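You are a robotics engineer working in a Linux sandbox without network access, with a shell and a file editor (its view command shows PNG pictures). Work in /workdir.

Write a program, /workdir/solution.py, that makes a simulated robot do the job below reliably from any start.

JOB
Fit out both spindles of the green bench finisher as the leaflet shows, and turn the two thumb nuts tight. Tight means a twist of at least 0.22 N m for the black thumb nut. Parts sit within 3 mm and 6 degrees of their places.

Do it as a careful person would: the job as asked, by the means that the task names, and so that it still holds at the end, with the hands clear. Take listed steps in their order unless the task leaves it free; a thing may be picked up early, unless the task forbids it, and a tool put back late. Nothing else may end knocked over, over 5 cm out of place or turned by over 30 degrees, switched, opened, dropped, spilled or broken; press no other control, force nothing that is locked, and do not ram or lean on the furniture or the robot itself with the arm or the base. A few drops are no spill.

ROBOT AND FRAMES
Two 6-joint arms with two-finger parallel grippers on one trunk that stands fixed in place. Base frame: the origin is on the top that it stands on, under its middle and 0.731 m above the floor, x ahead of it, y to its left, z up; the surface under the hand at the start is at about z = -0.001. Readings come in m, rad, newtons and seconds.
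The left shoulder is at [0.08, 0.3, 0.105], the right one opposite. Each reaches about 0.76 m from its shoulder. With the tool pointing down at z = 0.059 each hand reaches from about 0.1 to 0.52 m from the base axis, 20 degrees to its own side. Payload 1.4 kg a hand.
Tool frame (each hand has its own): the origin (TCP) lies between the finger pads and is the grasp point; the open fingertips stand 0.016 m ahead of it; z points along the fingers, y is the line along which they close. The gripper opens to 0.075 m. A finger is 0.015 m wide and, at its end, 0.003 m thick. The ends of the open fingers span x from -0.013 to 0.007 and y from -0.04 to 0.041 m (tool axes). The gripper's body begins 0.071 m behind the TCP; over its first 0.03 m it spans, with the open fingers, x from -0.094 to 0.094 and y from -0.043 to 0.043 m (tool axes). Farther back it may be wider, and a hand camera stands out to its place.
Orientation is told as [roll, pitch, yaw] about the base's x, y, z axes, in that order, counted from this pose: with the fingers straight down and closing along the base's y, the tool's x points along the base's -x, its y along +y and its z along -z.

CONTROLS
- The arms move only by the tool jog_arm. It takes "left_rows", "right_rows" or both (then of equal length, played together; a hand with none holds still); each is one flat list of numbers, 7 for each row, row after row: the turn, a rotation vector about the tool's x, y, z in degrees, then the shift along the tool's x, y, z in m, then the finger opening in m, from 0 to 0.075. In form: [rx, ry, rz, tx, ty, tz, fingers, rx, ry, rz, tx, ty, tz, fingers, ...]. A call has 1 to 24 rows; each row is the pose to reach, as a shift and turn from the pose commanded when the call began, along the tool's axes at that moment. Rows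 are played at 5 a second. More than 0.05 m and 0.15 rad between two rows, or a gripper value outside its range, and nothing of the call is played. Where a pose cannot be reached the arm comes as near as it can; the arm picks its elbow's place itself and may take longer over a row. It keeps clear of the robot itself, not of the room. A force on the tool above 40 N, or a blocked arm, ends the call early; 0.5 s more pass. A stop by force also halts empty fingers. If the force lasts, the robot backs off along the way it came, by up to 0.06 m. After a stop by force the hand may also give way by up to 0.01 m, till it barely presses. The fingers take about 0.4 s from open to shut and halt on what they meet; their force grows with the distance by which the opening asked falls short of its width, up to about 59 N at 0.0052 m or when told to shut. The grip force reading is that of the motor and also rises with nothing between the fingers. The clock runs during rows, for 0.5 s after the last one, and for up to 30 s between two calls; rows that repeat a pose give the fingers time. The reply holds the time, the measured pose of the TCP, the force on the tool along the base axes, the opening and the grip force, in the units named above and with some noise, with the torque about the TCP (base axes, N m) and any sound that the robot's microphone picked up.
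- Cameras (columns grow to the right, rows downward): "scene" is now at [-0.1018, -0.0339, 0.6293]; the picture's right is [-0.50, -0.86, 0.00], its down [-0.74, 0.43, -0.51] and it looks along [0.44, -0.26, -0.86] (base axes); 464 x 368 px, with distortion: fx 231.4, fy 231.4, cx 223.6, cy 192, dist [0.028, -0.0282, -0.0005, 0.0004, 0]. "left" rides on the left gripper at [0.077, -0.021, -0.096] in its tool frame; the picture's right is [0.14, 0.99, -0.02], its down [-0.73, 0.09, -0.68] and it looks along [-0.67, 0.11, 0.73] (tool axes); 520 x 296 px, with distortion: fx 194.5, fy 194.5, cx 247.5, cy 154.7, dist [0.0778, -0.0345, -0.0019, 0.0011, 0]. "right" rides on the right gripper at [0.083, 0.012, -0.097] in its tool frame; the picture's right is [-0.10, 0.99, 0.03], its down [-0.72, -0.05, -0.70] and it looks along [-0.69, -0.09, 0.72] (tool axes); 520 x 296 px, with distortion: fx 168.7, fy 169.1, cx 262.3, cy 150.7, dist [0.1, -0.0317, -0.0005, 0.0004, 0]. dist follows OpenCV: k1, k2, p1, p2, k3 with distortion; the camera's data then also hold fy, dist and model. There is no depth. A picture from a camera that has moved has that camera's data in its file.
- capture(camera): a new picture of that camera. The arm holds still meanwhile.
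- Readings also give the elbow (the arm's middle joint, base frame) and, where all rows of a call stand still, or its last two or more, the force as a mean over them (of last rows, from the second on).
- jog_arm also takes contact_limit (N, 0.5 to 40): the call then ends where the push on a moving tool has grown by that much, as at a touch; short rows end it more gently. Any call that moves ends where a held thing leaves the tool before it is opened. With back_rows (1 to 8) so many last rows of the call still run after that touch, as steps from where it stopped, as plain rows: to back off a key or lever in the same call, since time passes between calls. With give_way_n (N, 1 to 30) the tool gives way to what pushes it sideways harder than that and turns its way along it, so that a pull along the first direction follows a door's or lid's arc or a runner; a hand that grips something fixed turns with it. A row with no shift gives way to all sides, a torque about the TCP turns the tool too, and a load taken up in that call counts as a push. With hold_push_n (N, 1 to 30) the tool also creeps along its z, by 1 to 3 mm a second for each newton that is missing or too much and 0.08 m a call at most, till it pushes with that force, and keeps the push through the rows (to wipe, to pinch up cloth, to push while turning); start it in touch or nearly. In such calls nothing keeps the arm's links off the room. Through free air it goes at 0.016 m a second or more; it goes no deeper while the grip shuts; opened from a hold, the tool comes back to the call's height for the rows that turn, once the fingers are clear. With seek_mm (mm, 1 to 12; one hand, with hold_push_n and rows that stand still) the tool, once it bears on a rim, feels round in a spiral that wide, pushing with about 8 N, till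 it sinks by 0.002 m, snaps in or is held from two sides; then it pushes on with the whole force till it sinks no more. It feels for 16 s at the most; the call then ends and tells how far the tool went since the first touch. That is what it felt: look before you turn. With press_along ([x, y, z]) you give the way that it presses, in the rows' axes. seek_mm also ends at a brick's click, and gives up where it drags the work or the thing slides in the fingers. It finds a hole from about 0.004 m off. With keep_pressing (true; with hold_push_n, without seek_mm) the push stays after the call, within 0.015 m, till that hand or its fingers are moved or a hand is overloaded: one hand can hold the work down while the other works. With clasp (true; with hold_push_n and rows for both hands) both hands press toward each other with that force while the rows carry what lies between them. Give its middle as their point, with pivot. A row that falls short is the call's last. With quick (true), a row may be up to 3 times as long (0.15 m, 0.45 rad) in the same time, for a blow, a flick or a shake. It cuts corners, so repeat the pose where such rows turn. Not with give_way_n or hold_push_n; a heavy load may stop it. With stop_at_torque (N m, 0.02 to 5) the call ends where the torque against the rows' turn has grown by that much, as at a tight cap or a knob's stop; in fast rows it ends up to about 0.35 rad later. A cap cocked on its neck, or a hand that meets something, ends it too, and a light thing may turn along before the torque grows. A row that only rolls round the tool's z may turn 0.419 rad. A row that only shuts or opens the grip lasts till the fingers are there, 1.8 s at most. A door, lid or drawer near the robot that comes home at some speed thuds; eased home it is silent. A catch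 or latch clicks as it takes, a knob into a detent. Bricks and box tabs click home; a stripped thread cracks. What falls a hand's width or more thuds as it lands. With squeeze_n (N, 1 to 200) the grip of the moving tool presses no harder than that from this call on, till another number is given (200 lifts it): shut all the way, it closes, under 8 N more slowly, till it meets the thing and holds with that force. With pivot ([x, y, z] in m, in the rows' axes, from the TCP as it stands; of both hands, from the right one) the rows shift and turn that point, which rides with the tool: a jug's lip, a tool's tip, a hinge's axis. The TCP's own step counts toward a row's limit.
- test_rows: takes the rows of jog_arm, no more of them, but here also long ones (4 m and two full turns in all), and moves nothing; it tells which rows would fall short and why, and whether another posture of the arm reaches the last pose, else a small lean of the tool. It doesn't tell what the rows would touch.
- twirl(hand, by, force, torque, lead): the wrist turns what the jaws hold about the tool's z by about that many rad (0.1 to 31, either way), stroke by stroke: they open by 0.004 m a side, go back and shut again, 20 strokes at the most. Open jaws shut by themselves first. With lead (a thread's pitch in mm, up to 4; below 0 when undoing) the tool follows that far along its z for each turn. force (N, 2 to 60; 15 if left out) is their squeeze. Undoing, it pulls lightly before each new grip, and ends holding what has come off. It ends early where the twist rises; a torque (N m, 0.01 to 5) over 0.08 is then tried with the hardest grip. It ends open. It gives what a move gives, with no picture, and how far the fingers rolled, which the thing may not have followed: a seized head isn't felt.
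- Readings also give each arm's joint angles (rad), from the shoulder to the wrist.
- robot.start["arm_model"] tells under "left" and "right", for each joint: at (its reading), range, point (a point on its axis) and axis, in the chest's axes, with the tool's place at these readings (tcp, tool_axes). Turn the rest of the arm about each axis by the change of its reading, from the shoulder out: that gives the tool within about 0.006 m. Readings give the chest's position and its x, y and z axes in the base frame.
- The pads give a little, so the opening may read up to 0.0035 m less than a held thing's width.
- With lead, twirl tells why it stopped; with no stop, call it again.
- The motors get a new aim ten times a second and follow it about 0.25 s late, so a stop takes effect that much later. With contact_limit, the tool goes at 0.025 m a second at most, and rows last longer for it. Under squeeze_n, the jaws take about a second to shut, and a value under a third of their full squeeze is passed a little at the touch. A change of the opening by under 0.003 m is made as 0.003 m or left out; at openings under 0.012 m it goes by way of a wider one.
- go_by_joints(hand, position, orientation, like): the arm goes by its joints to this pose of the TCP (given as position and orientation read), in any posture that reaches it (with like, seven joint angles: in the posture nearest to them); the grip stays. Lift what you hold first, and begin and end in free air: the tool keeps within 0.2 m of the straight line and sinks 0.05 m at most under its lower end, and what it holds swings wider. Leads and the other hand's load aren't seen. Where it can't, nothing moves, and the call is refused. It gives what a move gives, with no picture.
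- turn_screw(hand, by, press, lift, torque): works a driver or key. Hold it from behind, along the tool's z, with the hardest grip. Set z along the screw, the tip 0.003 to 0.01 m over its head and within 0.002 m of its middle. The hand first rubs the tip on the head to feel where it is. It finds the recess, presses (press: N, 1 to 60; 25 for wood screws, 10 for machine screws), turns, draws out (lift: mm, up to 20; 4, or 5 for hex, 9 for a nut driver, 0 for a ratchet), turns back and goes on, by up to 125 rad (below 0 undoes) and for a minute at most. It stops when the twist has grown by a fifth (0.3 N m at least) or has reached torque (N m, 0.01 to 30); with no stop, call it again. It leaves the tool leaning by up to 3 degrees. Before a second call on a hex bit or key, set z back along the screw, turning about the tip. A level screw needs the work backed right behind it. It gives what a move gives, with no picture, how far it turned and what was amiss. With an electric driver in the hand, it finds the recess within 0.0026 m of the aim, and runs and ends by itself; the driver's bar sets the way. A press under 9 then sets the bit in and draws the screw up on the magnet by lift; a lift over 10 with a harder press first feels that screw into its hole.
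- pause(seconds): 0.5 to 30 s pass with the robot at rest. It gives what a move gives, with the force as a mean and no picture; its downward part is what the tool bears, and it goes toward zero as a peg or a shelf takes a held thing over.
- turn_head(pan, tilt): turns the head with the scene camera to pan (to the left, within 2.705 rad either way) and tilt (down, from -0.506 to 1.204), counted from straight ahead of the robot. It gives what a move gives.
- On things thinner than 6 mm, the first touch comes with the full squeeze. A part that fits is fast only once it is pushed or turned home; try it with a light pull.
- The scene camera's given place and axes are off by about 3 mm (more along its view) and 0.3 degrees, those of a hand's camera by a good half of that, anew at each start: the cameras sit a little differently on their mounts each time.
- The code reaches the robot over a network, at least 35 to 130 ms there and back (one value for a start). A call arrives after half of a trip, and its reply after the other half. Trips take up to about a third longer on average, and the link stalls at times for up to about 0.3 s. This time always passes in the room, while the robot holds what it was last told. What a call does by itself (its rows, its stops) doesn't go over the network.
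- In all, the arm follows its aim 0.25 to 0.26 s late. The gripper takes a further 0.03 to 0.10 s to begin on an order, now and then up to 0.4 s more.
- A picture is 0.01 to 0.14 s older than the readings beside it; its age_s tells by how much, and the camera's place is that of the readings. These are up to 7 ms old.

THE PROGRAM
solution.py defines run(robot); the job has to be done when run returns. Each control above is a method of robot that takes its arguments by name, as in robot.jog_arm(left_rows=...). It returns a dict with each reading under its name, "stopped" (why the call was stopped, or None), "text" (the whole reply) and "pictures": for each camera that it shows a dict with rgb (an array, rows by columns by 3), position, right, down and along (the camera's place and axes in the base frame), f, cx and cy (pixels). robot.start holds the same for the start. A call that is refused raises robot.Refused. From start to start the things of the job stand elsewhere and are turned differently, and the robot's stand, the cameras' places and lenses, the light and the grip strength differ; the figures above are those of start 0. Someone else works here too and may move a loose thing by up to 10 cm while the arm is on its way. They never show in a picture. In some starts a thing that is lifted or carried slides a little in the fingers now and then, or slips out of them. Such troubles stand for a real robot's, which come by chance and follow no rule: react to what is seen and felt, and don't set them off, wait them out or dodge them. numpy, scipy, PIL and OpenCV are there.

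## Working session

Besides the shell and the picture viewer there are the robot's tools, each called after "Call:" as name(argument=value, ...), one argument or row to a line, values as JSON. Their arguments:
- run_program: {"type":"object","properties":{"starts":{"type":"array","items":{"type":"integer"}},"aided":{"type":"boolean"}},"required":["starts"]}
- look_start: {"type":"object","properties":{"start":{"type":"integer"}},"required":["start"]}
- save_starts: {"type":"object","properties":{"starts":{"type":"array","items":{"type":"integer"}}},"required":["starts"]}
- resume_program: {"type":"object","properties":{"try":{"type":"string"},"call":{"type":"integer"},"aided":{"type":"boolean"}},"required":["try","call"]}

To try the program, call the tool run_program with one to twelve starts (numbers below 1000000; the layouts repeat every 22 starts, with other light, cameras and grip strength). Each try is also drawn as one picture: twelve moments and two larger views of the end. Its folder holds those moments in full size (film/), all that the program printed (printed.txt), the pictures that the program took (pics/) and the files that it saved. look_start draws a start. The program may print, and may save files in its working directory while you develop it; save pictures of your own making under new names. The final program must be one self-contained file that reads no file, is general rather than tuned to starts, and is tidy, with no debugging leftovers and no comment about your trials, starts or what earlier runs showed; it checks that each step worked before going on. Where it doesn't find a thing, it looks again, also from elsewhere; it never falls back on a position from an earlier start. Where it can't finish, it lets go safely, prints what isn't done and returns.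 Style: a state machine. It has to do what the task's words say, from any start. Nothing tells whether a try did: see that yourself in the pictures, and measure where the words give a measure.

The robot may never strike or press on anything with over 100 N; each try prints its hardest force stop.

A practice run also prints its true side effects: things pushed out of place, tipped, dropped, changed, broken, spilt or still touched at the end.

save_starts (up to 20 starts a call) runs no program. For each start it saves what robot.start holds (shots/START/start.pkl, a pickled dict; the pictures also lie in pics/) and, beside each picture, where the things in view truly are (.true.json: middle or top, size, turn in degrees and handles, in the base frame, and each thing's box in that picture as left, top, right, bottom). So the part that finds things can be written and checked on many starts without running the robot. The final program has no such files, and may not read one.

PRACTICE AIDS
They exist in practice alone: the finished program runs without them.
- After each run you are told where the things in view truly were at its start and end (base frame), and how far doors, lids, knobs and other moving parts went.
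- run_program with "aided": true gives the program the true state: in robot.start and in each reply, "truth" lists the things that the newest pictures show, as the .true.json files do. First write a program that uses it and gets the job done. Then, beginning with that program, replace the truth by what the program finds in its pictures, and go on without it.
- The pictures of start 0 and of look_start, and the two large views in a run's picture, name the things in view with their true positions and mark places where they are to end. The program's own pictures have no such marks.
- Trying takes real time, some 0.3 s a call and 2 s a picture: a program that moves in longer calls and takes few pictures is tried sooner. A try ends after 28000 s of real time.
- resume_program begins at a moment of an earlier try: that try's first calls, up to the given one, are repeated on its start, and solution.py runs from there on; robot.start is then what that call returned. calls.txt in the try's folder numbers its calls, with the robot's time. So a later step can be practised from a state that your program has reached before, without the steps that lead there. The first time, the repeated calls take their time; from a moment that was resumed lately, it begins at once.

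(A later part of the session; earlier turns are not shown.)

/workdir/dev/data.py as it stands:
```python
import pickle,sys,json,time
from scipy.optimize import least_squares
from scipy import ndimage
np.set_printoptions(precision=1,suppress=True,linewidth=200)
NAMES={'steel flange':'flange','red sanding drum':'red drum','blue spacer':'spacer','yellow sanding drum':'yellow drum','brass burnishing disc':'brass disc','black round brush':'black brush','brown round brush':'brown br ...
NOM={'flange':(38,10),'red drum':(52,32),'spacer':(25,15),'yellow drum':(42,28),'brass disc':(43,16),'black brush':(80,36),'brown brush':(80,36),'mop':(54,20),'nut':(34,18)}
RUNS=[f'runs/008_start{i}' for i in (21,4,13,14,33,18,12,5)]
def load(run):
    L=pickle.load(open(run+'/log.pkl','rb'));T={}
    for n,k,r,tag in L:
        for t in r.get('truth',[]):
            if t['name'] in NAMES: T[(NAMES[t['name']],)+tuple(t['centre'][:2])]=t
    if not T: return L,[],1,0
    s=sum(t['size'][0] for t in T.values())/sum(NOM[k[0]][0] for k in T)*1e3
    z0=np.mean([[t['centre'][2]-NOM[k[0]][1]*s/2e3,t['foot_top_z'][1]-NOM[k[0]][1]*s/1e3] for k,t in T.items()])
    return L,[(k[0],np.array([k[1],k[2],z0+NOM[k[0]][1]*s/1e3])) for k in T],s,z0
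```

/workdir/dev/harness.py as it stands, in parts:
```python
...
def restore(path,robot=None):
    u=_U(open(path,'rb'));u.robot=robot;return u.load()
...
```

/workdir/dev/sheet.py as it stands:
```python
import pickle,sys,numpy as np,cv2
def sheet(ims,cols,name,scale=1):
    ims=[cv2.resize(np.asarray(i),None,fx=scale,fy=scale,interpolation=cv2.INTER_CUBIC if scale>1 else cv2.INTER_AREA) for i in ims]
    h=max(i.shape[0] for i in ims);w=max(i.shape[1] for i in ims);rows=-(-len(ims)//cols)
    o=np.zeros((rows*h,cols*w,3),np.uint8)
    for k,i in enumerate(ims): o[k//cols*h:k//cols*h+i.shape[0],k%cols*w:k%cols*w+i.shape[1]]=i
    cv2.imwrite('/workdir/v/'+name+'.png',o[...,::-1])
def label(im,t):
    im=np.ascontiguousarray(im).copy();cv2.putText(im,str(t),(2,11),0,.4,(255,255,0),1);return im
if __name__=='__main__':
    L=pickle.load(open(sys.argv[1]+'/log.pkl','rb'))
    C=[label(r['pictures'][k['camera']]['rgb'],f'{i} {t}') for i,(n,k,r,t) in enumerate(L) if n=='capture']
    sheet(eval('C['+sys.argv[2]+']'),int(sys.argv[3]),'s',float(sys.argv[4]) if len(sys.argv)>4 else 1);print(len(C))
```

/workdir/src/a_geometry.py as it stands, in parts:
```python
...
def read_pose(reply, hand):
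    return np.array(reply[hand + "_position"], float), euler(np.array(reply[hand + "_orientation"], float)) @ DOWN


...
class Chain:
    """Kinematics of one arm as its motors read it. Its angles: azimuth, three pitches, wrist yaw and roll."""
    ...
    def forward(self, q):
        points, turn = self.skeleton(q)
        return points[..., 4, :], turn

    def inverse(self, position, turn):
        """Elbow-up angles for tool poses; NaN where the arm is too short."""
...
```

```bash
cd /workdir && cat src/e_job.py; cat dev/harness.py dev/lib.py dev/x3.py dev/tr.py
```

```text
# ---------------------------------------------------------------- the job

# The point between the fingertips, in tool axes, through which a held part's axis runs.
PINCH = np.array([-0.002, 0.0, 0.012])

# Views for the survey: the TCP's azimuth, distance and height from the arm's foot, its heading from there, its lean.
TOUR = ((-0.5, 0.22, 0.25, -2.5, -0.65), (0.2, 0.21, 0.24, -2.5, -0.65), (0.9, 0.25, 0.25, -2.4, -0.6),
        (0.65, 0.42, 0.25, -2.2, -0.6), (0.15, 0.41, 0.265, -2.2, -0.65), (-0.25, 0.41, 0.265, -2.2, -0.65),
        (0.0, 0.2, 0.22, 0.0, 0.35), (0.7, 0.3, 0.15, 1.2, 0.1), (0.6, 0.42, 0.25, 2.2, -0.6),
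        (-0.1, 0.4, 0.265, 2.2, -0.65), (-0.55, 0.41, 0.25, 2.2, -0.6), (-0.7, 0.24, 0.2, 2.3, -0.5))

SEARCHED = lattice(np.arange(0.02, 0.69, 0.025), np.arange(-0.74, 0.3, 0.025), [0.01]).reshape(-1, 3)

Grasp = namedtuple("Grasp", "room arm lean turn opening")


class Job:
    def __init__(self, robot):
        self.robot = robot
        self.arms = {hand: Arm(robot, hand) for hand in ("right", "left")}
        self.arm = self.arms["right"]
        self.bench = Bench({"scene": Mast(), **{hand: arm.rig for hand, arm in self.arms.items()}})
        self.planner = Planner(self.bench, self.arms)
        self.part = self.grasp = None
        self.aim_off = np.zeros((2, 3))
        self.suspicion = np.ones(len(SEARCHED))
        self.searches = self.troubles = 0

    @property
    def steps_left(self):
        return STEPS[sum(map(len, self.bench.stacks)):]

    # -------- looking

    def look(self, camera):
        view = View(camera, self.robot.capture(camera=camera)["pictures"][camera])
        view.state = self.bench.rigs[camera].state(view, self.arms.get(camera, self.arm).sense)
        self.bench.place(view)
        for arm in self.arms.values():
            position, turn = arm.pose()
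            for cloud in gripper_clouds(arm.width):
                view.cover(position + cloud @ turn.T)
            if camera == "scene":
                joints = arm.chain.skeleton(arm.q)[0]
                for ends in zip(joints, joints[1:]):
                    view.cover(np.linspace(*ends, 8)[:, None] + 0.035 * lattice(*[[-1, 1]] * 3).reshape(-1, 3))
        return view

    @staticmethod
    def posture(arm, azimuth, distance, height, heading, lean):
        position = arm.chain.base * [1, 1, 0] + apply(rot(2, azimuth), np.stack([distance, 0 * distance, height], axis=-1))
        return arm.chain.inverse(position, attitude(azimuth + heading, lean))

    def lift_clear(self, arm, height):
        """Raises the hand straight up from wherever it is, leaning it outward as far as its wrist needs."""
        position, turn = arm.chain.forward(arm.q)
        path = [arm.q]
        while position[2] < height:
            position = position + UP * 0.01
            q = arm.chain.inverse(position, turn)
            while q[3] > arm.chain.high[3] - 0.04:
                tip = rot(2, q[0]) @ rot(1, -0.01) @ rot(2, -q[0])
                pivot = np.array([*position[:2], max(0.19, position[2])])
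                position, turn = pivot + tip @ (position - pivot), tip @ turn
                q = arm.chain.inverse(position, turn)
            path.append(q)
        arm.follow(path)

    def prepare(self):
        arm, left, bench = self.arm, self.arms["left"], self.bench
        self.robot.turn_head(pan=-0.45, tilt=0.95)
        self.lift_clear(left, 0.2)
        left.follow(np.linspace(left.q, self.posture(left, 0.4, 0.22, 0.22, 0.0, 0.4), 10))
        self.lift_clear(arm, 0.25)
        arm.follow(np.linspace(arm.q, self.posture(arm, arm.q[0], 0.19, 0.26, 0.0, 0.5), 8))
        for azimuth, height, lean in ((-1.3, 0.26, 0.5), (-1.45, 0.12, 0.0)):
            arm.follow(np.linspace(arm.q, self.posture(arm, azimuth, 0.17, height, 0.0, lean), 10))
            bench.views.append(self.look("scene"))
        if not bench.find_finisher():
            raise Trouble("the finisher is not in sight")
        for view in bench.views:
            bench.absorb(view)
        bench.find_surroundings()
        return self.survey

    def survey(self):
        arm, bench, planner = self.arm, self.bench, self.planner
        for azimuth, distance, *rest in TOUR:
            options = np.array([self.posture(arm, azimuth + 0.06 * k, distance - 0.008 * k, *rest) for k in range(6)])
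            room = planner.clearance(arm, options, planner.obstacles(arm))
            good = (room > 0.027) & (arm.chain.slack(options) > 0.03)
            if good.any():
                planner.travel(arm, options[good.argmax()])
                bench.absorb(self.look(arm.hand), doubt=0.07)
            else:
                print("skipped", azimuth, room, arm.chain.slack(options))
        bench.find_finisher()
        bench.find_surroundings()
        bench.review()
        bench.find_surroundings()
        return self.choose

    def lose(self, place):
        """Lets the search for a missing part begin round the place where it was last."""
        self.suspicion = 0.01 + np.exp(-(norm((SEARCHED - place)[:, :2], axis=1) / 0.11) ** 2)

    def search(self):
        """Looks from where the most is seen of the places at which a missing part may lie."""
        arm, bench, planner = self.arm, self.bench, self.planner
        self.searches += 1
        if self.searches > 16:
            return self.give_up(f"no {self.steps_left[0][0].name} is to be found")
        places = lattice(np.arange(-1.4, 1.5, 0.15), [0.2, 0.28, 0.36, 0.42, 0.48]).reshape(-1, 2).T
        options = np.vstack([self.posture(arm, *places, 0 * places[0] + height, heading, lean) for height, heading, lean in (
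            (0.26, 2.2, -0.65), (0.26, -2.2, -0.65), (0.16, 2.2, -0.4), (0.16, -2.2, -0.4), (0.14, 1.4, -0.1), (0.14, -1.4, -0.1))])
        options = options[arm.chain.slack(options) > 0.04]
        view, sights = self.look(arm.hand), []
        for q in options:
            view.position, view.axes = arm.rig.camera(np.array([q, 0 * q]), arm.rig.errors)
            rays = unit(view.position - SEARCHED)
            lines = SEARCHED + rays * np.r_[0.0, 0.02:0.2:0.02][:, None, None]
            hidden = np.min([box.distance(lines) for box in (bench.body(), bench.leaflet, bench.rack)], axis=(0, 1)) < 0.008
            sights.append(view.shows(SEARCHED[:, None] + 0.025 * spokes(4)).all(axis=1) * ~hidden * rays[:, 2] ** 3)
        for best in np.argsort(-(sights @ self.suspicion)):
            if planner.clearance(arm, options[best:best + 1], planner.obstacles(arm))[0] > 0.02:
                self.suspicion *= 1 - 0.95 * sights[best] ** 0.5
                planner.travel(arm, options[best])
                break
        bench.absorb(self.look(arm.hand))
        bench.absorb(self.look("scene"))
        return self.choose

    # -------- choosing a part and a grasp

    def pinch_point(self, kind, top):
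        return top - UP * (kind.wall * self.bench.scale - 0.0055)

    @staticmethod
    def column(arm, point, turn, target, heights):
        """Joint angles that put a point in tool axes at these heights over `target`."""
        heights = np.reshape(heights, np.shape(heights) + (1,) * (np.ndim(turn) - 1))
        return arm.rig.angles(target - turn @ point + UP * heights, turn)

    def plan_grasp(self, arm, kind, top, leans, but_part=None):
        """The roomiest grasp of a part whose top lies at `top`, with one of these leans."""
        options = lattice(np.arange(0, 2 * np.pi, 0.15), leans).reshape(-1, 2)
        turns = attitude(*options.T)
        q = self.column(arm, PINCH, turns, self.pinch_point(kind, top), [0.0, 0.03, 0.07])
        good = (arm.chain.slack(q) > 0.06).all(axis=0) & (q[0, :, 2] > 0.25)
        if not good.any():
            return Grasp(-1.0, arm, None, None, None)
        opening = min(WIDE, 2 * kind.grip * self.bench.scale + 0.014)
        room = self.planner.clearance(arm, q[:, good].reshape(-1, 6), self.planner.obstacles(arm, but_part), opening)
        room = room.reshape(3, -1)
        best = np.argmax(room.min(axis=0) + 0.1 * room.mean(axis=0) - 0.0007 * np.abs(q[0, good, 4:]).sum(axis=1))
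        return Grasp(room[:, best].min(), arm, options[good][best, 1], turns[good][best], opening)

    def spindle_turn(self, side, lean, heights):
        """The tool's best axes for working at these heights over a spindle's tip, and their margin."""
        arm, planner = self.arm, self.planner
        turns = attitude(np.arange(0, 2 * np.pi, 0.05), lean)
        q = self.column(arm, PINCH, turns, self.bench.spindle(side), heights)
        slack = arm.chain.slack(q).min(axis=0)
        good = slack >= min(slack.max(), 0.03)
        room = planner.clearance(arm, np.nan_to_num(q[:, good].reshape(-1, 6)), planner.obstacles(arm, but_side=side), WIDE)
        margin = np.minimum(8 * room.reshape(len(heights), -1).min(axis=0), slack[good])
        return turns[good][margin.argmax()], margin.max()

    def work_heights(self, kind, side):
        """The heights of the fingertips over the spindle's tip while they put a part on."""
        bench = self.bench
        below = (kind.height - kind.wall) * bench.scale + 0.0055
        return np.linspace(0.014 + below, max(bench.seat(side)[2] - bench.spindle(side)[2] + below, -0.12), 3)

    def carrying_lean(self, kind, side):
        """The least backward lean at which the wrist can lift a part over a spindle."""
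        for lean in np.arange(-0.38, -0.66, -0.03):
            if self.spindle_turn(side, lean, self.work_heights(kind, side))[1] > 0.05:
                break
        return lean

    def ferry_grasp(self, part):
        top = self.bench.top(part)
        grasp = self.plan_grasp(self.arm, part.kind, top, np.arange(-0.2, 0.71, 0.1), part)
        return grasp

    def choose(self):
        bench = self.bench
        kind, side = self.steps_left[0]
        parts = bench.loose(kind)[:sum(wanted == kind for wanted, _ in self.steps_left)]
        if not parts:
            return self.search
        lean = self.carrying_lean(kind, side)
        grasps = [self.plan_grasp(self.arm, kind, bench.top(part), [lean], part) for part in parts]
        if max(grasp.room for grasp in grasps) < 0.005:
            grasps = [self.ferry_grasp(part) for part in parts]
        self.grasp, self.part = max(zip(grasps, parts), key=lambda pair: pair[0].room)
        return self.pick

    # -------- picking up and setting down

    def spot(self, arm, part):
        """Takes a picture and tells where the part's top lies as seen from here."""
        bench, view = self.bench, self.look(arm.hand)
        if part not in bench.absorb(view):
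            part.present = False
            self.lose(bench.top(part))
            raise Trouble(f"the {part.kind.name} is not where it was")
        return fit_rings(view, bench.top(part), np.array([part.kind.hole, part.kind.face]) * bench.scale)[0]

    def check_grip(self, arm):
        kind = arm.load.kind
        if not -0.004 < 2 * kind.grip * self.bench.scale - arm.width < (0.012 if kind in SOFT else 0.0055):
            raise Trouble(f"the {kind.name} is not in the fingers")

    def pick(self):
        part, grasp, arm, kind = self.part, self.grasp, self.grasp.arm, self.part.kind

        def over(heights):
            return self.column(arm, PINCH, grasp.turn, self.pinch_point(kind, top), heights)

        top = self.bench.top(part)
        self.planner.travel(arm, over(0.07), WIDE)
        top = self.spot(arm, part)
        near = kind.wall + 0.008
        arm.follow(over(np.linspace(0.07, near, 4)), grasp.opening)
        arm.settle(over(near))
        arm.follow(over(np.linspace(near, 0.0, 5)))
        arm.settle(over(0.0), 0.0015)
        arm.grip(0.0, squeeze_n=14 if kind in SOFT else 35)
        position, turn = arm.pose()
        arm.load = Load(kind, (top - position) @ turn * [1, 0, 1], UP @ turn)
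        print("grasp", kind.name, round(grasp.lean, 2), "width", np.array([arm.width, 2 * kind.grip * self.bench.scale]) * 1e3, "miss", (position + turn @ PINCH - self.pinch_point(kind, top)) * 1e3)
        self.check_grip(arm)
        part.present = False
        arm.follow(over(np.linspace(0.0, 0.07, 6)))
        self.check_grip(arm)
        return self.thread if grasp.lean < -0.3 else self.set_down

    def free_spot(self, arm, kind, lean):
        """A place for a part's top where this arm can leave it and the right arm can take it for a spindle."""
        bench = self.bench
        tops = lattice(np.arange(0.14, 0.44, 0.02), np.arange(-0.62, 0.16, 0.02), [bench.table + kind.height * bench.scale])
        tops = tops.reshape(-1, 3)
        room = np.min([obstacle.distance(tops * [1, 1, 0]) for obstacle in self.planner.obstacles(arm)], axis=0) - kind.radius
        reach = norm((tops - self.arm.chain.base)[:, :2], axis=1)
        merit = np.minimum(room, 0.06) - 0.3 * np.maximum(np.abs(reach - 0.3) - 0.08, 0)
        carrying = min(self.carrying_lean(kind, side) for wanted, side in STEPS if wanted == kind)
        for top in tops[[k for k in np.argsort(-merit) if room[k] > 0.012]]:
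            grasp = self.plan_grasp(arm, kind, top, [lean])
            if grasp.room > 0.003 and self.plan_grasp(self.arm, kind, top, [carrying]).room > 0.007:
                return top, grasp
        raise Trouble(f"no free place for the {kind.name}")

    def set_down(self):
        arm = self.grasp.arm
        kind = arm.load.kind
        top, grasp = self.free_spot(arm, kind, self.grasp.lean)

        def over(heights):
            return self.column(arm, PINCH, grasp.turn, self.pinch_point(kind, top), heights)

        self.planner.travel(arm, over(0.06))
        self.check_grip(arm)
        arm.follow(over([0.045, 0.03, 0.018, 0.01, 0.005, 0.001]))
        arm.settle(over(0.0))
        arm.grip(grasp.opening)
        arm.load = None
        part = Part(top)
        part.votes[kind] = 2.0
        self.bench.parts.append(part)
        arm.follow(over(np.linspace(0.0, 0.07, 5)))
        return self.choose

    # -------- putting a part on its spindle

    def inspect_load(self, arm):
        """Measures where the held part lies in the hand, which holds it level."""
        view, load = self.look(arm.hand), arm.load
        position, turn = arm.pose()
        view.free[:] = 1
        keep('load', view, position + turn @ load.top, load.kind, self.bench.scale)
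        top, fit = find_close(view, position + turn @ load.top, load.kind, self.bench.scale, 0.01, np.arange(-0.01, 0.0061, 0.002))
        print("   load", round(fit, 2), load.top * 1e3, (top - position) @ turn * 1e3)
        arm.load = load._replace(top=(top - position) @ turn)
        return view

    def thread(self):
        arm, bench = self.arm, self.bench
        kind, side = self.steps_left[0]
        heights = self.work_heights(kind, side)
        turn, _ = self.spindle_turn(side, self.grasp.lean, heights)
        tip = bench.spindle(side) + self.aim_off[side]

        def mouth():
            return arm.load.top - arm.load.axis * kind.height * bench.scale

        def over(levels, aside=0.0):
            return self.column(arm, mouth(), turn, tip + aside, levels)

        def reached():
            position, axes = arm.pose()
            return position + axes @ mouth() - tip

        self.planner.travel(arm, over(0.016))
        self.check_grip(arm)
        v = self.inspect_load(arm)
        overlay(self, v, tip, [(tip, .0045), (arm.pose()[0] + arm.pose()[1] @ arm.load.top, kind.face * bench.scale)], kind.name, 40, 3)
        for aside in np.vstack([np.zeros(3), 0.002 * spokes(6), 0.004 * spokes(10)]):
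            arm.follow(over([0.008, 0.005], aside))
            arm.settle(over(0.004, aside))
            arm.centre(mouth(), tip + aside)
            before = reached()
            if kind == NUT:
                return None
            arm.follow(over(np.linspace(0.002, -0.012, 8), aside))
            print("   try", aside[:2] * 1e3, before * 1e3, reached() * 1e3)
            self.check_grip(arm)
            if reached()[2] < -0.006:
                break
        else:
            raise Trouble(f"the {kind.name} does not go onto its spindle")
        lowest = heights[-1] - heights[0] + 0.014
        arm.follow(over(np.r_[np.arange(-0.015, max(lowest, -0.03), -0.003), np.arange(-0.035, lowest, -0.01), lowest], aside))
        print("   down", lowest * 1e3, reached() * 1e3)
        arm.grip(arm.width + 0.014)
        way_up = over(np.linspace(lowest, 0.016, 7))
        arm.load = None
        bench.stacks[side].append(kind)
        arm.follow(way_up)
        overlay(self, self.look(arm.hand), tip, [(tip, .0045), (bench.seat(side), kind.face * bench.scale)], kind.name, 40, 3)
        return self.choose

    # -------- when something goes wrong

    def recover(self):
        """Frees the hands, and lets the search begin where a part has left them."""
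        for arm in self.arms.values():
            if arm.load:
                arm.grip(arm.opening)
                try:
                    self.check_grip(arm)
                    return self.set_down
                except Trouble:
                    self.lose(arm.pose()[0])
                    arm.load = None
        return self.choose

    def give_up(self, reason):
        print("Stopped:", reason)

import pickle, time, os, sys, copyreg, traceback
np.set_printoptions(precision=1, suppress=True, linewidth=200)
cv2.setNumThreads(1)
def kind_named(n): return [k for k in KINDS if k.name==n][0]
class _P(pickle.Pickler):
    def persistent_id(s,o):
        if isinstance(o,Rec): return ('robot',)
        if isinstance(o,Kind): return ('kind',o.name)
        if isinstance(o,type) and globals().get(o.__name__) is o and o.__name__!='Rotation': return ('cls',o.__name__)
class _U(pickle.Unpickler):
    robot=None
    def persistent_load(s,p): return s.robot if p[0]=='robot' else kind_named(p[1]) if p[0]=='kind' else globals()[p[1]]
def restore(path,robot=None):
    u=_U(open(path,'rb'));u.robot=robot;return u.load()
class Rec:
    def __init__(s, robot):
        s.r=robot; s.start=robot.start; s.Refused=robot.Refused; s.log=[('start',{},robot.start,'')]; s.tag=''; s.n=0; s.seen=[]
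    def __getattr__(s,n):
        f=getattr(s.r,n)
        def g(**k):
            r=f(**k); s.n+=1; r['_fn']=[x.name for x in traceback.extract_stack()[-6:-1]]
            s.log.append((n,k,r,s.tag)); return r
        return g
    def save(s):
        pickle.dump(s.log,open('log.pkl','wb'))
    def mark(s,job,name):
        _P(open(f'job{s.n}.pkl','wb')).dump(job); print('== checkpoint',name,s.n)
def overlay(job,v,centre,rings,text,half=45,zoom=4):
    c=np.clip(v.project(centre).round().astype(int),half,np.array(v.rgb.shape[1::-1])-half)-half
    im=cv2.resize(v.rgb[c[1]:c[1]+2*half,c[0]:c[0]+2*half],None,fx=zoom,fy=zoom,interpolation=cv2.INTER_CUBIC)
    for (p,r),col in zip(rings,[(255,0,0),(0,255,0),(0,128,255),(255,255,0)]*3):
        for u in v.project(p+spokes(12)*r): cv2.circle(im,tuple(((u-c+.5)*zoom).astype(int).tolist()),1,col,-1)
    cv2.putText(im,str(text),(2,11),0,.4,(255,255,0),1);job.robot.seen.append(im)
def save_seen(robot,cols=4):
    ims=robot.seen
    if not ims: return
    h=max(i.shape[0] for i in ims);w=max(i.shape[1] for i in ims);o=np.zeros((-(-len(ims)//cols)*h,cols*w,3),np.uint8)
    for k,i in enumerate(ims): o[k//cols*h:k//cols*h+i.shape[0],k%cols*w:k%cols*w+i.shape[1]]=i
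    cv2.imwrite('seen.png',o[...,::-1])
def drive(robot,path=None,first='prepare',extra=None,stop=None):
    robot=Rec(robot)
    try:
        if path: job=restore('/workdir/runs/%s/job%d.pkl'%path,robot);robot.n=path[1]
        else: job=Job(robot)
        import types;fresh=Job(types.SimpleNamespace(start=pickle.load(open('/workdir/shots/0/start.pkl','rb'))))
        for a,b in((job,fresh),(job.bench,fresh.bench),(job.arm,fresh.arm),(job.arms['left'],fresh.arms['left'])):
            for k,v in vars(b).items(): vars(a).setdefault(k,v)
        state=getattr(job,first) if first else None
        while state:
            robot.tag=state.__name__
            try: state=state()
            except Trouble as t:
                print('TROUBLE',robot.n,robot.tag,t);job.troubles+=1;state=job.recover
                if job.troubles>4: raise
            if state is None or state.__name__=='choose': _P(open(f'job{robot.n}.pkl','wb')).dump(job);print('@',robot.n,end=' ')
            if stop and stop(job): break
        if extra: extra(job,robot)
    except Exception: traceback.print_exc(file=sys.stdout);_P(open(f'job{robot.n}.pkl','wb')).dump(job);print('@',robot.n)
    finally: robot.save();save_seen(robot,6);_P(open('kept.pkl','wb')).dump(KEPT)
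KEPT=[]
def keep(*a):
    import copy;KEPT.append([copy.copy(x) for x in a])
import os;os.environ['OMP_NUM_THREADS']=os.environ['OPENBLAS_NUM_THREADS']='1'
import glob
for _f in sorted(glob.glob('/workdir/src/*.py'))+['/workdir/dev/data.py','/workdir/dev/harness.py']: exec(compile(open(_f).read(),_f,'exec'))
exec(open('/workdir/dev/sheet.py').read().split("if __name__")[0])
cv2.setNumThreads(1)
def run(robot): drive(robot,('014_start13',339),'recover')
import pickle,sys
L=pickle.load(open('/workdir/runs/'+sys.argv[1]+'/log.pkl','rb'))
for i,(n,k,r,t) in eval('list(enumerate(L))['+sys.argv[3]+']'):
    T=[(x['centre'],x['tilt'],x['yaw']) for x in r.get('truth',[]) if sys.argv[2] in x['name']]
    print(i,t,r.get('_fn',[''])[-2:][0],r.get('right_position'),r.get('right_width'),r.get('right_ft_force'),T,r['stopped'] or '')
```

```bash
cd /workdir; cat dev/data.py dev/t9.py; ls runs/015_start13 runs/014_start13 | head -80
```

```text
import pickle,sys,json,time
from scipy.optimize import least_squares
from scipy import ndimage
np.set_printoptions(precision=1,suppress=True,linewidth=200)
NAMES={'steel flange':'flange','red sanding drum':'red drum','blue spacer':'spacer','yellow sanding drum':'yellow drum','brass burnishing disc':'brass disc','black round brush':'black brush','brown round brush':'brown brush','white felt mop':'mop','black thumb nut':'nut'}
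NOM={'flange':(38,10),'red drum':(52,32),'spacer':(25,15),'yellow drum':(42,28),'brass disc':(43,16),'black brush':(80,36),'brown brush':(80,36),'mop':(54,20),'nut':(34,18)}
RUNS=[f'runs/008_start{i}' for i in (21,4,13,14,33,18,12,5)]
def load(run):
    L=pickle.load(open(run+'/log.pkl','rb'));T={}
    for n,k,r,tag in L:
        for t in r.get('truth',[]):
            if t['name'] in NAMES: T[(NAMES[t['name']],)+tuple(t['centre'][:2])]=t
    if not T: return L,[],1,0
    s=sum(t['size'][0] for t in T.values())/sum(NOM[k[0]][0] for k in T)*1e3
    z0=np.mean([[t['centre'][2]-NOM[k[0]][1]*s/2e3,t['foot_top_z'][1]-NOM[k[0]][1]*s/1e3] for k,t in T.items()])
    return L,[(k[0],np.array([k[1],k[2],z0+NOM[k[0]][1]*s/1e3])) for k in T],s,z0
exec(open('dev/lib.py').read())
job=restore('runs/014_start13/job339.pkl');a=job.arm;c=a.chain;aim=a.aim;q=a.q
L=pickle.load(open('runs/015_start13/log.pkl','rb'));np.set_printoptions(precision=0);S=[]
for i,(n,k,r,t) in enumerate(L[:226]):
    if n!='jog_arm': continue
    p,R=c.forward(aim);w=np.array(k['right_rows'][-7:]);new=c.inverse(p+R@w[3:6],R@Rotation.from_rotvec(np.radians(w[:3])).as_matrix());q1=c.inverse(*read_pose(r,'right'))
    if 21<=i<52: print(i,r['_fn'][-3][:6],' | '.join(f'{a_*1e3:4.0f}{b*1e3:6.1f}' for a_,b in zip(new-q,q1-q)))
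    if 'nudge' in r['_fn']: S.append([new-q,q1-q,new-aim])
    aim,q=new,q1
S=np.array(S)*1e3
for j in range(6):
  for sg in(-1,1):
    m=(S[:,2,j]*sg>.3);x,y=S[m,0,j]*sg,S[m,1,j]*sg;o=np.argsort(x)[::max(1,m.sum()//14)];print(j+1,sg,' '.join(f'{u:.0f}:{v:.0f}' for u,v in zip(x[o],y[o])))
runs/014_start13:
calls.txt
film
film.png
job308.pkl
job333.pkl
job339.pkl
kept.pkl
log.pkl
pics
printed.txt
seen.png
solution.py

runs/015_start13:
calls.txt
film
film.png
job346.pkl
job568.pkl
job572.pkl
job576.pkl
job580.pkl
job585.pkl
job591.pkl
job595.pkl
job601.pkl
job606.pkl
job611.pkl
job616.pkl
job620.pkl
job626.pkl
job631.pkl
job635.pkl
job641.pkl
job645.pkl
kept.pkl
log.pkl
pics
printed.txt
seen.png
solution.py
```

View /workdir/start0/pics/000_scene.png

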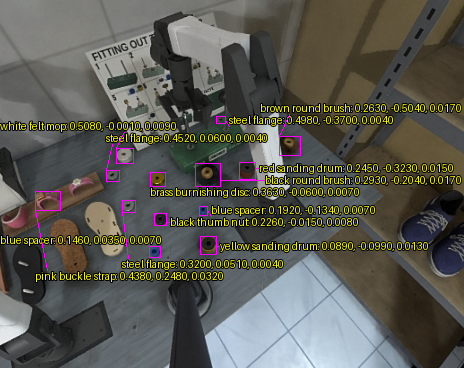

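```bash
cd /workdir && python - <<'E'
import pickle
for run in ('013_start13','014_start13','015_start13'):
    L=pickle.load(open(f'runs/{run}/log.pkl','rb'))
    for i,(n,k,r,t) in enumerate(L):
        if r.get('stopped'): print(run,i,n,len(k.get('right_rows',[]))//7,r['text'][:900],'\n')
L=pickle.load(open(f'runs/014_start13/log.pkl','rb'))
print(L[3][2]['text'])
print(L[3][2].keys())
E
cat dev/x1.py dev/x2.py | head -80
```

```text
014_start13 59 jog_arm 7 clock: 560.5
left_position: [0.262, 0.3852, 0.2219]
left_orientation: [0.002, -0.412, 0.394]
left_ft_force: [0.2, -0.9, 1.0]
left_wrist_torque: [-0.02, -0.02, 0.06]
left_width: 0.0752
left_grip_force: 0.1
left_joint angles: [-0.398, -0.332, 0.0, 1.712, 1.349, 1.571, -0.005]
left_elbow: [-0.001, 0.2739, 0.3549]
right_position: [0.2036, -0.5568, 0.1033]
right_orientation: [0.049, 0.529, 0.34]
right_ft_force: [-0.4, 0.1, 1.2]
right_wrist_torque: [-0.02, 0.02, 0.02]
right_width: 0.0
right_grip_force: 3.8
right_joint angles: [-0.709, 0.394, 0.0, 1.632, 1.443, 1.995, -0.963]
right_elbow: [0.1519, -0.3791, 0.3489]
right joints allow a turn about the tool's z of: [3.142, -1.047]
chest position: [0.0, 0.0001, 0.1051]
chest axes: [[1.0, 0.0, 0.0], [0.0, 1.0, 0.0], [0.0, 0.0, 1.0]]
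head pan, tilt: [-0.45, 0.951]
stopped in row 7 (right hand): the held thing left the tool; the commanded pose is now  

015_start13 228 jog_arm 8 clock: 826.9
left_position: [0.2618, 0.3854, 0.2215]
left_orientation: [0.002, -0.41, 0.395]
left_ft_force: [0.9, 0.0, 0.0]
left_wrist_torque: [-0.01, -0.03, -0.03]
left_width: 0.0752
left_grip_force: 0.0
left_joint angles: [-0.4, -0.332, 0.0, 1.714, 1.349, 1.571, -0.005]
left_elbow: [-0.001, 0.2738, 0.3548]
right_position: [0.2072, -0.5422, 0.1129]
right_orientation: [-0.03, 0.451, 0.213]
right_ft_force: [-0.8, -0.7, -0.5]
right_wrist_torque: [-0.02, 0.01, -0.03]
right_width: 0.0
right_grip_force: 5.7
right_joint angles: [-0.696, 0.323, 0.0, 1.651, 1.433, 1.941, -0.866]
right_elbow: [0.1391, -0.366, 0.3551]
right joints allow a turn about the tool's z of: [3.142, -1.047]
chest position: [0.0, 0.0001, 0.1051]
chest axes: [[1.0, 0.0, 0.0], [0.0, 1.0, 0.0], [0.0, 0.0, 1.0]]
head pan, tilt: [-0.45, 0.951]
heard: thud, thud, thud
stopped in row 7 (right hand): the held thing left the tool; t 

taken
dict_keys(['stopped', 'text', 'taken', 'truth', 'pictures', '_fn'])
def run(robot):
    robot=Rec(robot)
    try:
        job=Job(robot);job.prepare();job.survey();robot.mark(job,'survey');B=job.bench
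        print(B.table,B.scale,B.finisher.pose*1e3,[(p.kind.name,round(float(p.belief),1)) for p in B.loose()])
    finally: robot.save()
def run(robot):
    robot=Rec(robot)
    try: main(robot)
    finally: robot.save();save_seen(robot)
def main(robot):
    job=restore('/workdir/runs/009_start13/job35.pkl',robot);robot.n=35;B=job.bench;a=job.arm
    for kind,side in STEPS[:2]:
        lean=-.42
        room,grasp,part=max([(*job.plan_grasp(a,p,[lean]),p) for p in B.loose(kind)],key=lambda x:x[0])
        job.pick(part,grasp)
        tip=B.spindle(side);seat=B.seat(side)[2]-tip[2]
        turn=job.spindle_turn(side,lean,[.02,-.06,seat+.02])
        def col(h,off=0): return job.column(a,job.mouth(a.load),turn,tip+off,h)
        def rep(t):
            p,R=a.pose();print(t,'mouth',(p+R@job.mouth(a.load)-tip)*1e3,'tilt',np.degrees((R@a.load.axis)[:2]),'lag',(a.aim-a.q)*1e3,'F',[l for l in robot.log if l[0]=='jog_arm'][-1][2]['right_ft_force'],'n',robot.n)
        def pic(t):
            v=job.inspect_load(a);p,R=a.pose();overlay(job,v,tip,[(tip,.0045*B.scale),(p+R@a.load.top,.0062*B.scale),(B.spindle(side,COLLAR),.012*B.scale)],t)
        off=unit(turn[:,2]*[1,1,0])*-.035
        job.planner.travel(a,col(.015,off));rep('beside');pic('beside')
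        a.follow([col(.015,off*k) for k in(.6,.3,.1,0)]);rep('over');a.settle(col(.012));rep('settled');pic('over')
        a.follow(col([.008,.005]));rep('low');print(a.centre(job.mouth(a.load),tip));rep('centred');pic('centred')
        for h in(0,-.005,-.01,-.015,-.02,-.025,-.03):
            a.follow(col([h+.0025,h]));rep(h)
        pic('on')
        p,R=a.pose()
        if (p+R@job.mouth(a.load)-tip)[2]>-.02: return
        a.follow(col(np.linspace(-.03,seat+.03,10)));rep('down')
        a.grip(a.width+.014);a.load=None;B.stacks[side].append(kind)
        a.follow(job.column(a,PINCH,turn,tip,np.linspace(seat+.04,.025,8)))
```

```bash
cd /workdir && python - <<'E'
import pickle,glob
for run in sorted(glob.glob('runs/*')):
    try: L=pickle.load(open(f'{run}/log.pkl','rb'))
    except Exception as e: continue
    for i,(n,k,r,t) in enumerate(L):
        tx=r.get('text','')
        tail=tx.split('head pan, tilt')[-1].split('\n',1)[-1] if 'head pan' in tx else ''
        if tail.strip() and 'head' not in tail and len(tail)>25: print(run,i,n,tail[:330].replace('\n',' | '))
E
python dev/tr.py 015_start13 "brown round" 224:229; python dev/tr.py 014_start13 "brown round" 52:60
```

```text
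runs/008_start10 11 jog_arm stops so far: 1, the hardest at 40 N | stopped in row 3 (right hand): the force on the tool passed its limit at 40 N (the readings are from after the stop); the commanded pose is now the measured one
runs/008_start10 13 jog_arm stops so far: 1, the hardest at 40 N
runs/008_start10 15 jog_arm stops so far: 1, the hardest at 40 N
runs/008_start10 17 jog_arm stops so far: 1, the hardest at 40 N
runs/008_start10 19 jog_arm stops so far: 1, the hardest at 40 N
runs/008_start10 21 jog_arm stops so far: 1, the hardest at 40 N
runs/008_start10 23 jog_arm stops so far: 1, the hardest at 40 N
runs/008_start10 25 jog_arm stops so far: 1, the hardest at 40 N
runs/008_start10 26 jog_arm stops so far: 1, the hardest at 40 N
runs/008_start10 28 jog_arm stops so far: 1, the hardest at 40 N
runs/008_start10 30 jog_arm stops so far: 1, the hardest at 40 N
runs/008_start10 32 jog_arm stops so far: 1, the hardest at 40 N
runs/008_start10 34 jog_arm stops so far: 1, the hardest at 40 N
runs/008_start10 36 jog_arm stops so far: 1, the hardest at 40 N
runs/014_start13 59 jog_arm stopped in row 7 (right hand): the held thing left the tool; the commanded pose is now the measured one
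runs/015_start13 228 jog_arm heard: thud, thud, thud | stopped in row 7 (right hand): the held thing left the tool; the commanded pose is now the measured one
224 thread nudge [0.3902, -0.38, 0.2546] 0.036 [-1.0, -1.9, 1.3] [([0.388, -0.385, 0.229], 0, 79.0)] 
225 thread follow [0.3889, -0.381, 0.2507] 0.036 [3.1, -3.4, 4.0] [([0.388, -0.385, 0.225], 2, 78.0)] 
226 recover grip [0.3885, -0.3809, 0.2502] 0.036 [4.5, -4.1, 3.7] [([0.387, -0.384, 0.224], 2, 78.0)] 
227 set_down follow [0.2405, -0.4731, 0.1688] 0.036 [1.8, 0.4, 1.5] [([0.249, -0.483, 0.148], 35, -157.0)] 
228 set_down follow [0.2072, -0.5422, 0.1129] 0.0 [-0.8, -0.7, -0.5] [([0.521, -0.764, -0.714], 18, -135.0)] stopped in row 7 (right hand): the held thing left the tool; the commanded pose is now the measured one
52 set_down grip [0.1975, -0.5564, 0.0353] 0.052 [-0.3, 2.1, 8.4] [([0.201, -0.56, 0.011], 0, -118.0)] 
53 set_down follow [0.1983, -0.5502, 0.1022] 0.052 [-0.2, 0.4, -4.0] [([0.201, -0.56, 0.011], 0, -118.0)] 
54 pick follow [0.2019, -0.5569, 0.1029] 0.0752 [-5.1, 3.1, -1.7] [([0.201, -0.56, 0.011], 0, -118.0)] 
55 pick spot None None None [([0.201, -0.56, 0.011], 0, -118.0)] 
56 pick follow [0.2021, -0.5569, 0.0555] 0.0528 [-0.6, -1.4, 2.4] [([0.201, -0.56, 0.011], 0, -118.0)] 
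57 pick follow [0.2013, -0.5573, 0.0353] 0.0528 [-0.1, -0.4, 4.2] [([0.201, -0.56, 0.011], 0, -118.0)] 
58 pick grip [0.2015, -0.5579, 0.0353] 0.036 [-1.6, 0.9, 3.9] [([0.201, -0.559, 0.011], 0, -119.0)] 
59 pick follow [0.2036, -0.5568, 0.1033] 0.0 [-0.4, 0.1, 1.2] [([0.212, -0.571, 0.011], 0, -120.0)] stopped in row 7 (right hand): the held thing left the tool; the commanded pose is now the measured one
```

```bash
cd /workdir && cat > dev/t10.py <<'E'
exec(open('dev/lib.py').read())
np.set_printoptions(precision=0)
def aims(L,c,aim,hand='right'):
    q=c.inverse(*read_pose(L[0][2],hand)) if hand+'_position' in L[0][2] else aim
    for i,(n,k,r,t) in enumerate(L):
        if n=='go_by_joints': return
        if n!='jog_arm' or hand+'_rows' not in k: continue
        if r['stopped']: return
        p,R=c.forward(aim);w=np.array(k[hand+'_rows']).reshape(-1,7);new=c.inverse(p+w[:,3:6]@R.T,R@Rotation.from_rotvec(np.radians(w[:,:3])).as_matrix());q1=c.inverse(*read_pose(r,hand))
        yield i,np.vstack([aim,new]),q,q1,r
        aim,q=new[-1],q1
if __name__=='__main__':
  for run in RUNS:
    L=pickle.load(open(run+'/log.pkl','rb'));c=Chain(L[0][2],'right');S=[]
    for i,A,q,q1,r in aims(L,c,c.inverse(*read_pose(L[0][2],'right'))): S.append([A[-1]-q1,q1-q])
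    S=np.array(S)*1e3
    print(run,[ (round(np.median(S[S[:,1,j]<-60,0,j])),round(np.median(S[S[:,1,j]>60,0,j]))) for j in range(6)])
  S=[]
  for run,ck in(('012_start13','009_start13/job35'),('013_start13','012_start13/job116'),('014_start13','013_start13/job280')):
    a=restore('runs/'+ck+'.pkl').arm;L=pickle.load(open('runs/'+run+'/log.pkl','rb'))
    for i,A,q,q1,r in aims(L,a.chain,a.aim): S.append([A[-1]-q1,q1-q,A[-1]-q,A[-1]-A[0],np.full(6,'nudge' in r['_fn'])/1e3])
  S=np.array(S)*1e3
  for j in range(6):
    for sg in(-1,1):
      m=(S[:,3,j]*sg>.3)&(S[:,4,j]>0);x,y=S[m,2,j]*sg,S[m,1,j]*sg;o=np.argsort(x)[::max(1,m.sum()//14)]
      f=(S[:,1,j]*sg>10)&(S[:,4,j]==0)
      print(j+1,sg,np.percentile(S[f,0,j]*sg,[10,50,90]),' '.join(f'{u:.0f}:{v:.0f}' for u,v in zip(x[o],y[o])))
  import collections;C=collections.Counter()
  for f in glob.glob('shots/*/pics/*.true.json'):
    T=json.load(open(f));T=T if isinstance(T,list) else T.get('things',T)
    for t in T:
        if t['name'] in NAMES: C[t['name'],t.get('tilt')]+=1
  print(C)
E
python dev/t10.py
```

```text
numpy/_core/fromnumeric.py:3860: RuntimeWarning: Mean of empty slice.
  return _methods._mean(a, axis=axis, dtype=dtype,
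numpy/_core/_methods.py:144: RuntimeWarning: invalid value encountered in scalar divide
  ret = ret.dtype.type(ret / rcount)
Traceback (most recent call last):
  File "/workdir/dev/t10.py", line 17, in <module>
    print(run,[ (round(np.median(S[S[:,1,j]<-60,0,j])),round(np.median(S[S[:,1,j]>60,0,j]))) for j in range(6)])
                 ~~~~~^^^^^^^^^^^^^^^^^^^^^^^^^^^^^^^^
ValueError: cannot convert float NaN to integer
```

```bash
cd /workdir && sed -i 's/(round(np.median(S\[S\[:,1,j\]<-60,0,j\])),round(np.median(S\[S\[:,1,j\]>60,0,j\])))/"%.0f %.0f"%(np.median(S[S[:,1,j]<-60,0,j]),np.median(S[S[:,1,j]>60,0,j]))/; s/if n==.go_by_joints.: return/if n=="go_by_joints" and k["hand"]==hand: aim=c.inverse(np.array(k["position"]),euler(np.array(k["orientation"]))@DOWN);q=c.inverse(*read_pose(r,hand))/' dev/t10.py && python dev/t10.py 2>&1 | grep -v Warn
```

```text
  return _methods._mean(a, axis=axis, dtype=dtype,
  ret = ret.dtype.type(ret / rcount)
runs/008_start21 ['-10 4', '-13 11', '-19 18', 'nan -7', '-28 26', '-16 13']
runs/008_start4 ['-5 4', '-8 11', '-19 7', 'nan 37', '-20 24', '-21 19']
runs/008_start13 ['-3 5', '-12 15', '-22 13', 'nan -1', '-20 24', '-25 22']
runs/008_start14 ['0 3', '-4 13', '-23 13', '-12 17', '-24 23', '-29 18']
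runs/008_start33 ['-5 3', '-13 14', '-28 22', 'nan nan', '-20 18', '-26 18']
runs/008_start18 ['3 9', '-16 12', '-20 23', 'nan 5', '-17 22', '-18 17']
runs/008_start12 ['-9 4', '-4 14', '-20 16', 'nan -21', '-20 18', '-27 14']
runs/008_start5 ['1 2', '-12 13', '-23 18', 'nan 24', '-19 17', '-35 21']
1 -1 [-9.  6. 10.] 7:2 8:3 8:7 10:2
1 1 [ 1.  7. 12.] 7:7 7:3 8:4 9:4 9:2 14:5 15:3 16:6
2 -1 [-8. 17. 26.] 23:2 23:2 24:13 25:13 25:1 26:0 26:14 29:4 30:0 32:3 32:4 34:7 36:13
2 1 [-5. 18. 24.] 22:9 23:7 24:8 24:5 24:8 26:10 27:10 30:-1 32:2 33:4 35:2 36:4 38:1 41:-1 47:1 50:1
3 -1 [-5. 23. 29.] 18:0 19:4 19:0 20:1 21:3 23:-1 23:0 24:4 25:8 26:3 27:14 28:3 29:2 30:6 37:14 37:8 41:17 44:19
3 1 [ 8. 15. 24.] 21:4 29:2 35:0 42:3 43:5
4 -1 [14. 23. 33.] 21:-2 26:1 28:1 30:10 31:5 32:1 34:7 35:7 42:11 63:2 70:2 75:-0 87:-2 92:1 93:6
4 1 [-19.  19.  29.] 21:2 21:14 22:0 22:4 26:7 28:-0 28:1 28:11 35:7 36:17 36:10 39:25 39:21 40:22 40:21 40:22 43:21
5 -1 [-11.  16.  27.] 16:3 18:-0 19:1 21:-0 22:2 23:1 24:3 24:-0 26:-0 26:-0 29:-0 31:12 33:1 34:7 37:4 39:8
5 1 [-22.  21.  23.] 16:6 21:1 22:4 27:2 30:10
6 -1 [ 6. 11. 20.] 
6 1 [ 7. 13. 27.] 25:15
Counter({('steel flange', 0): 444, ('blue spacer', 0): 330, ('black thumb nut', 0): 237, ('red sanding drum', 0): 120, ('yellow sanding drum', 0): 120, ('brass burnishing disc', 0): 120, ('white felt mop', 0): 120, ('brown round brush', 0): 120, ('black round brush', 0): 114})
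```

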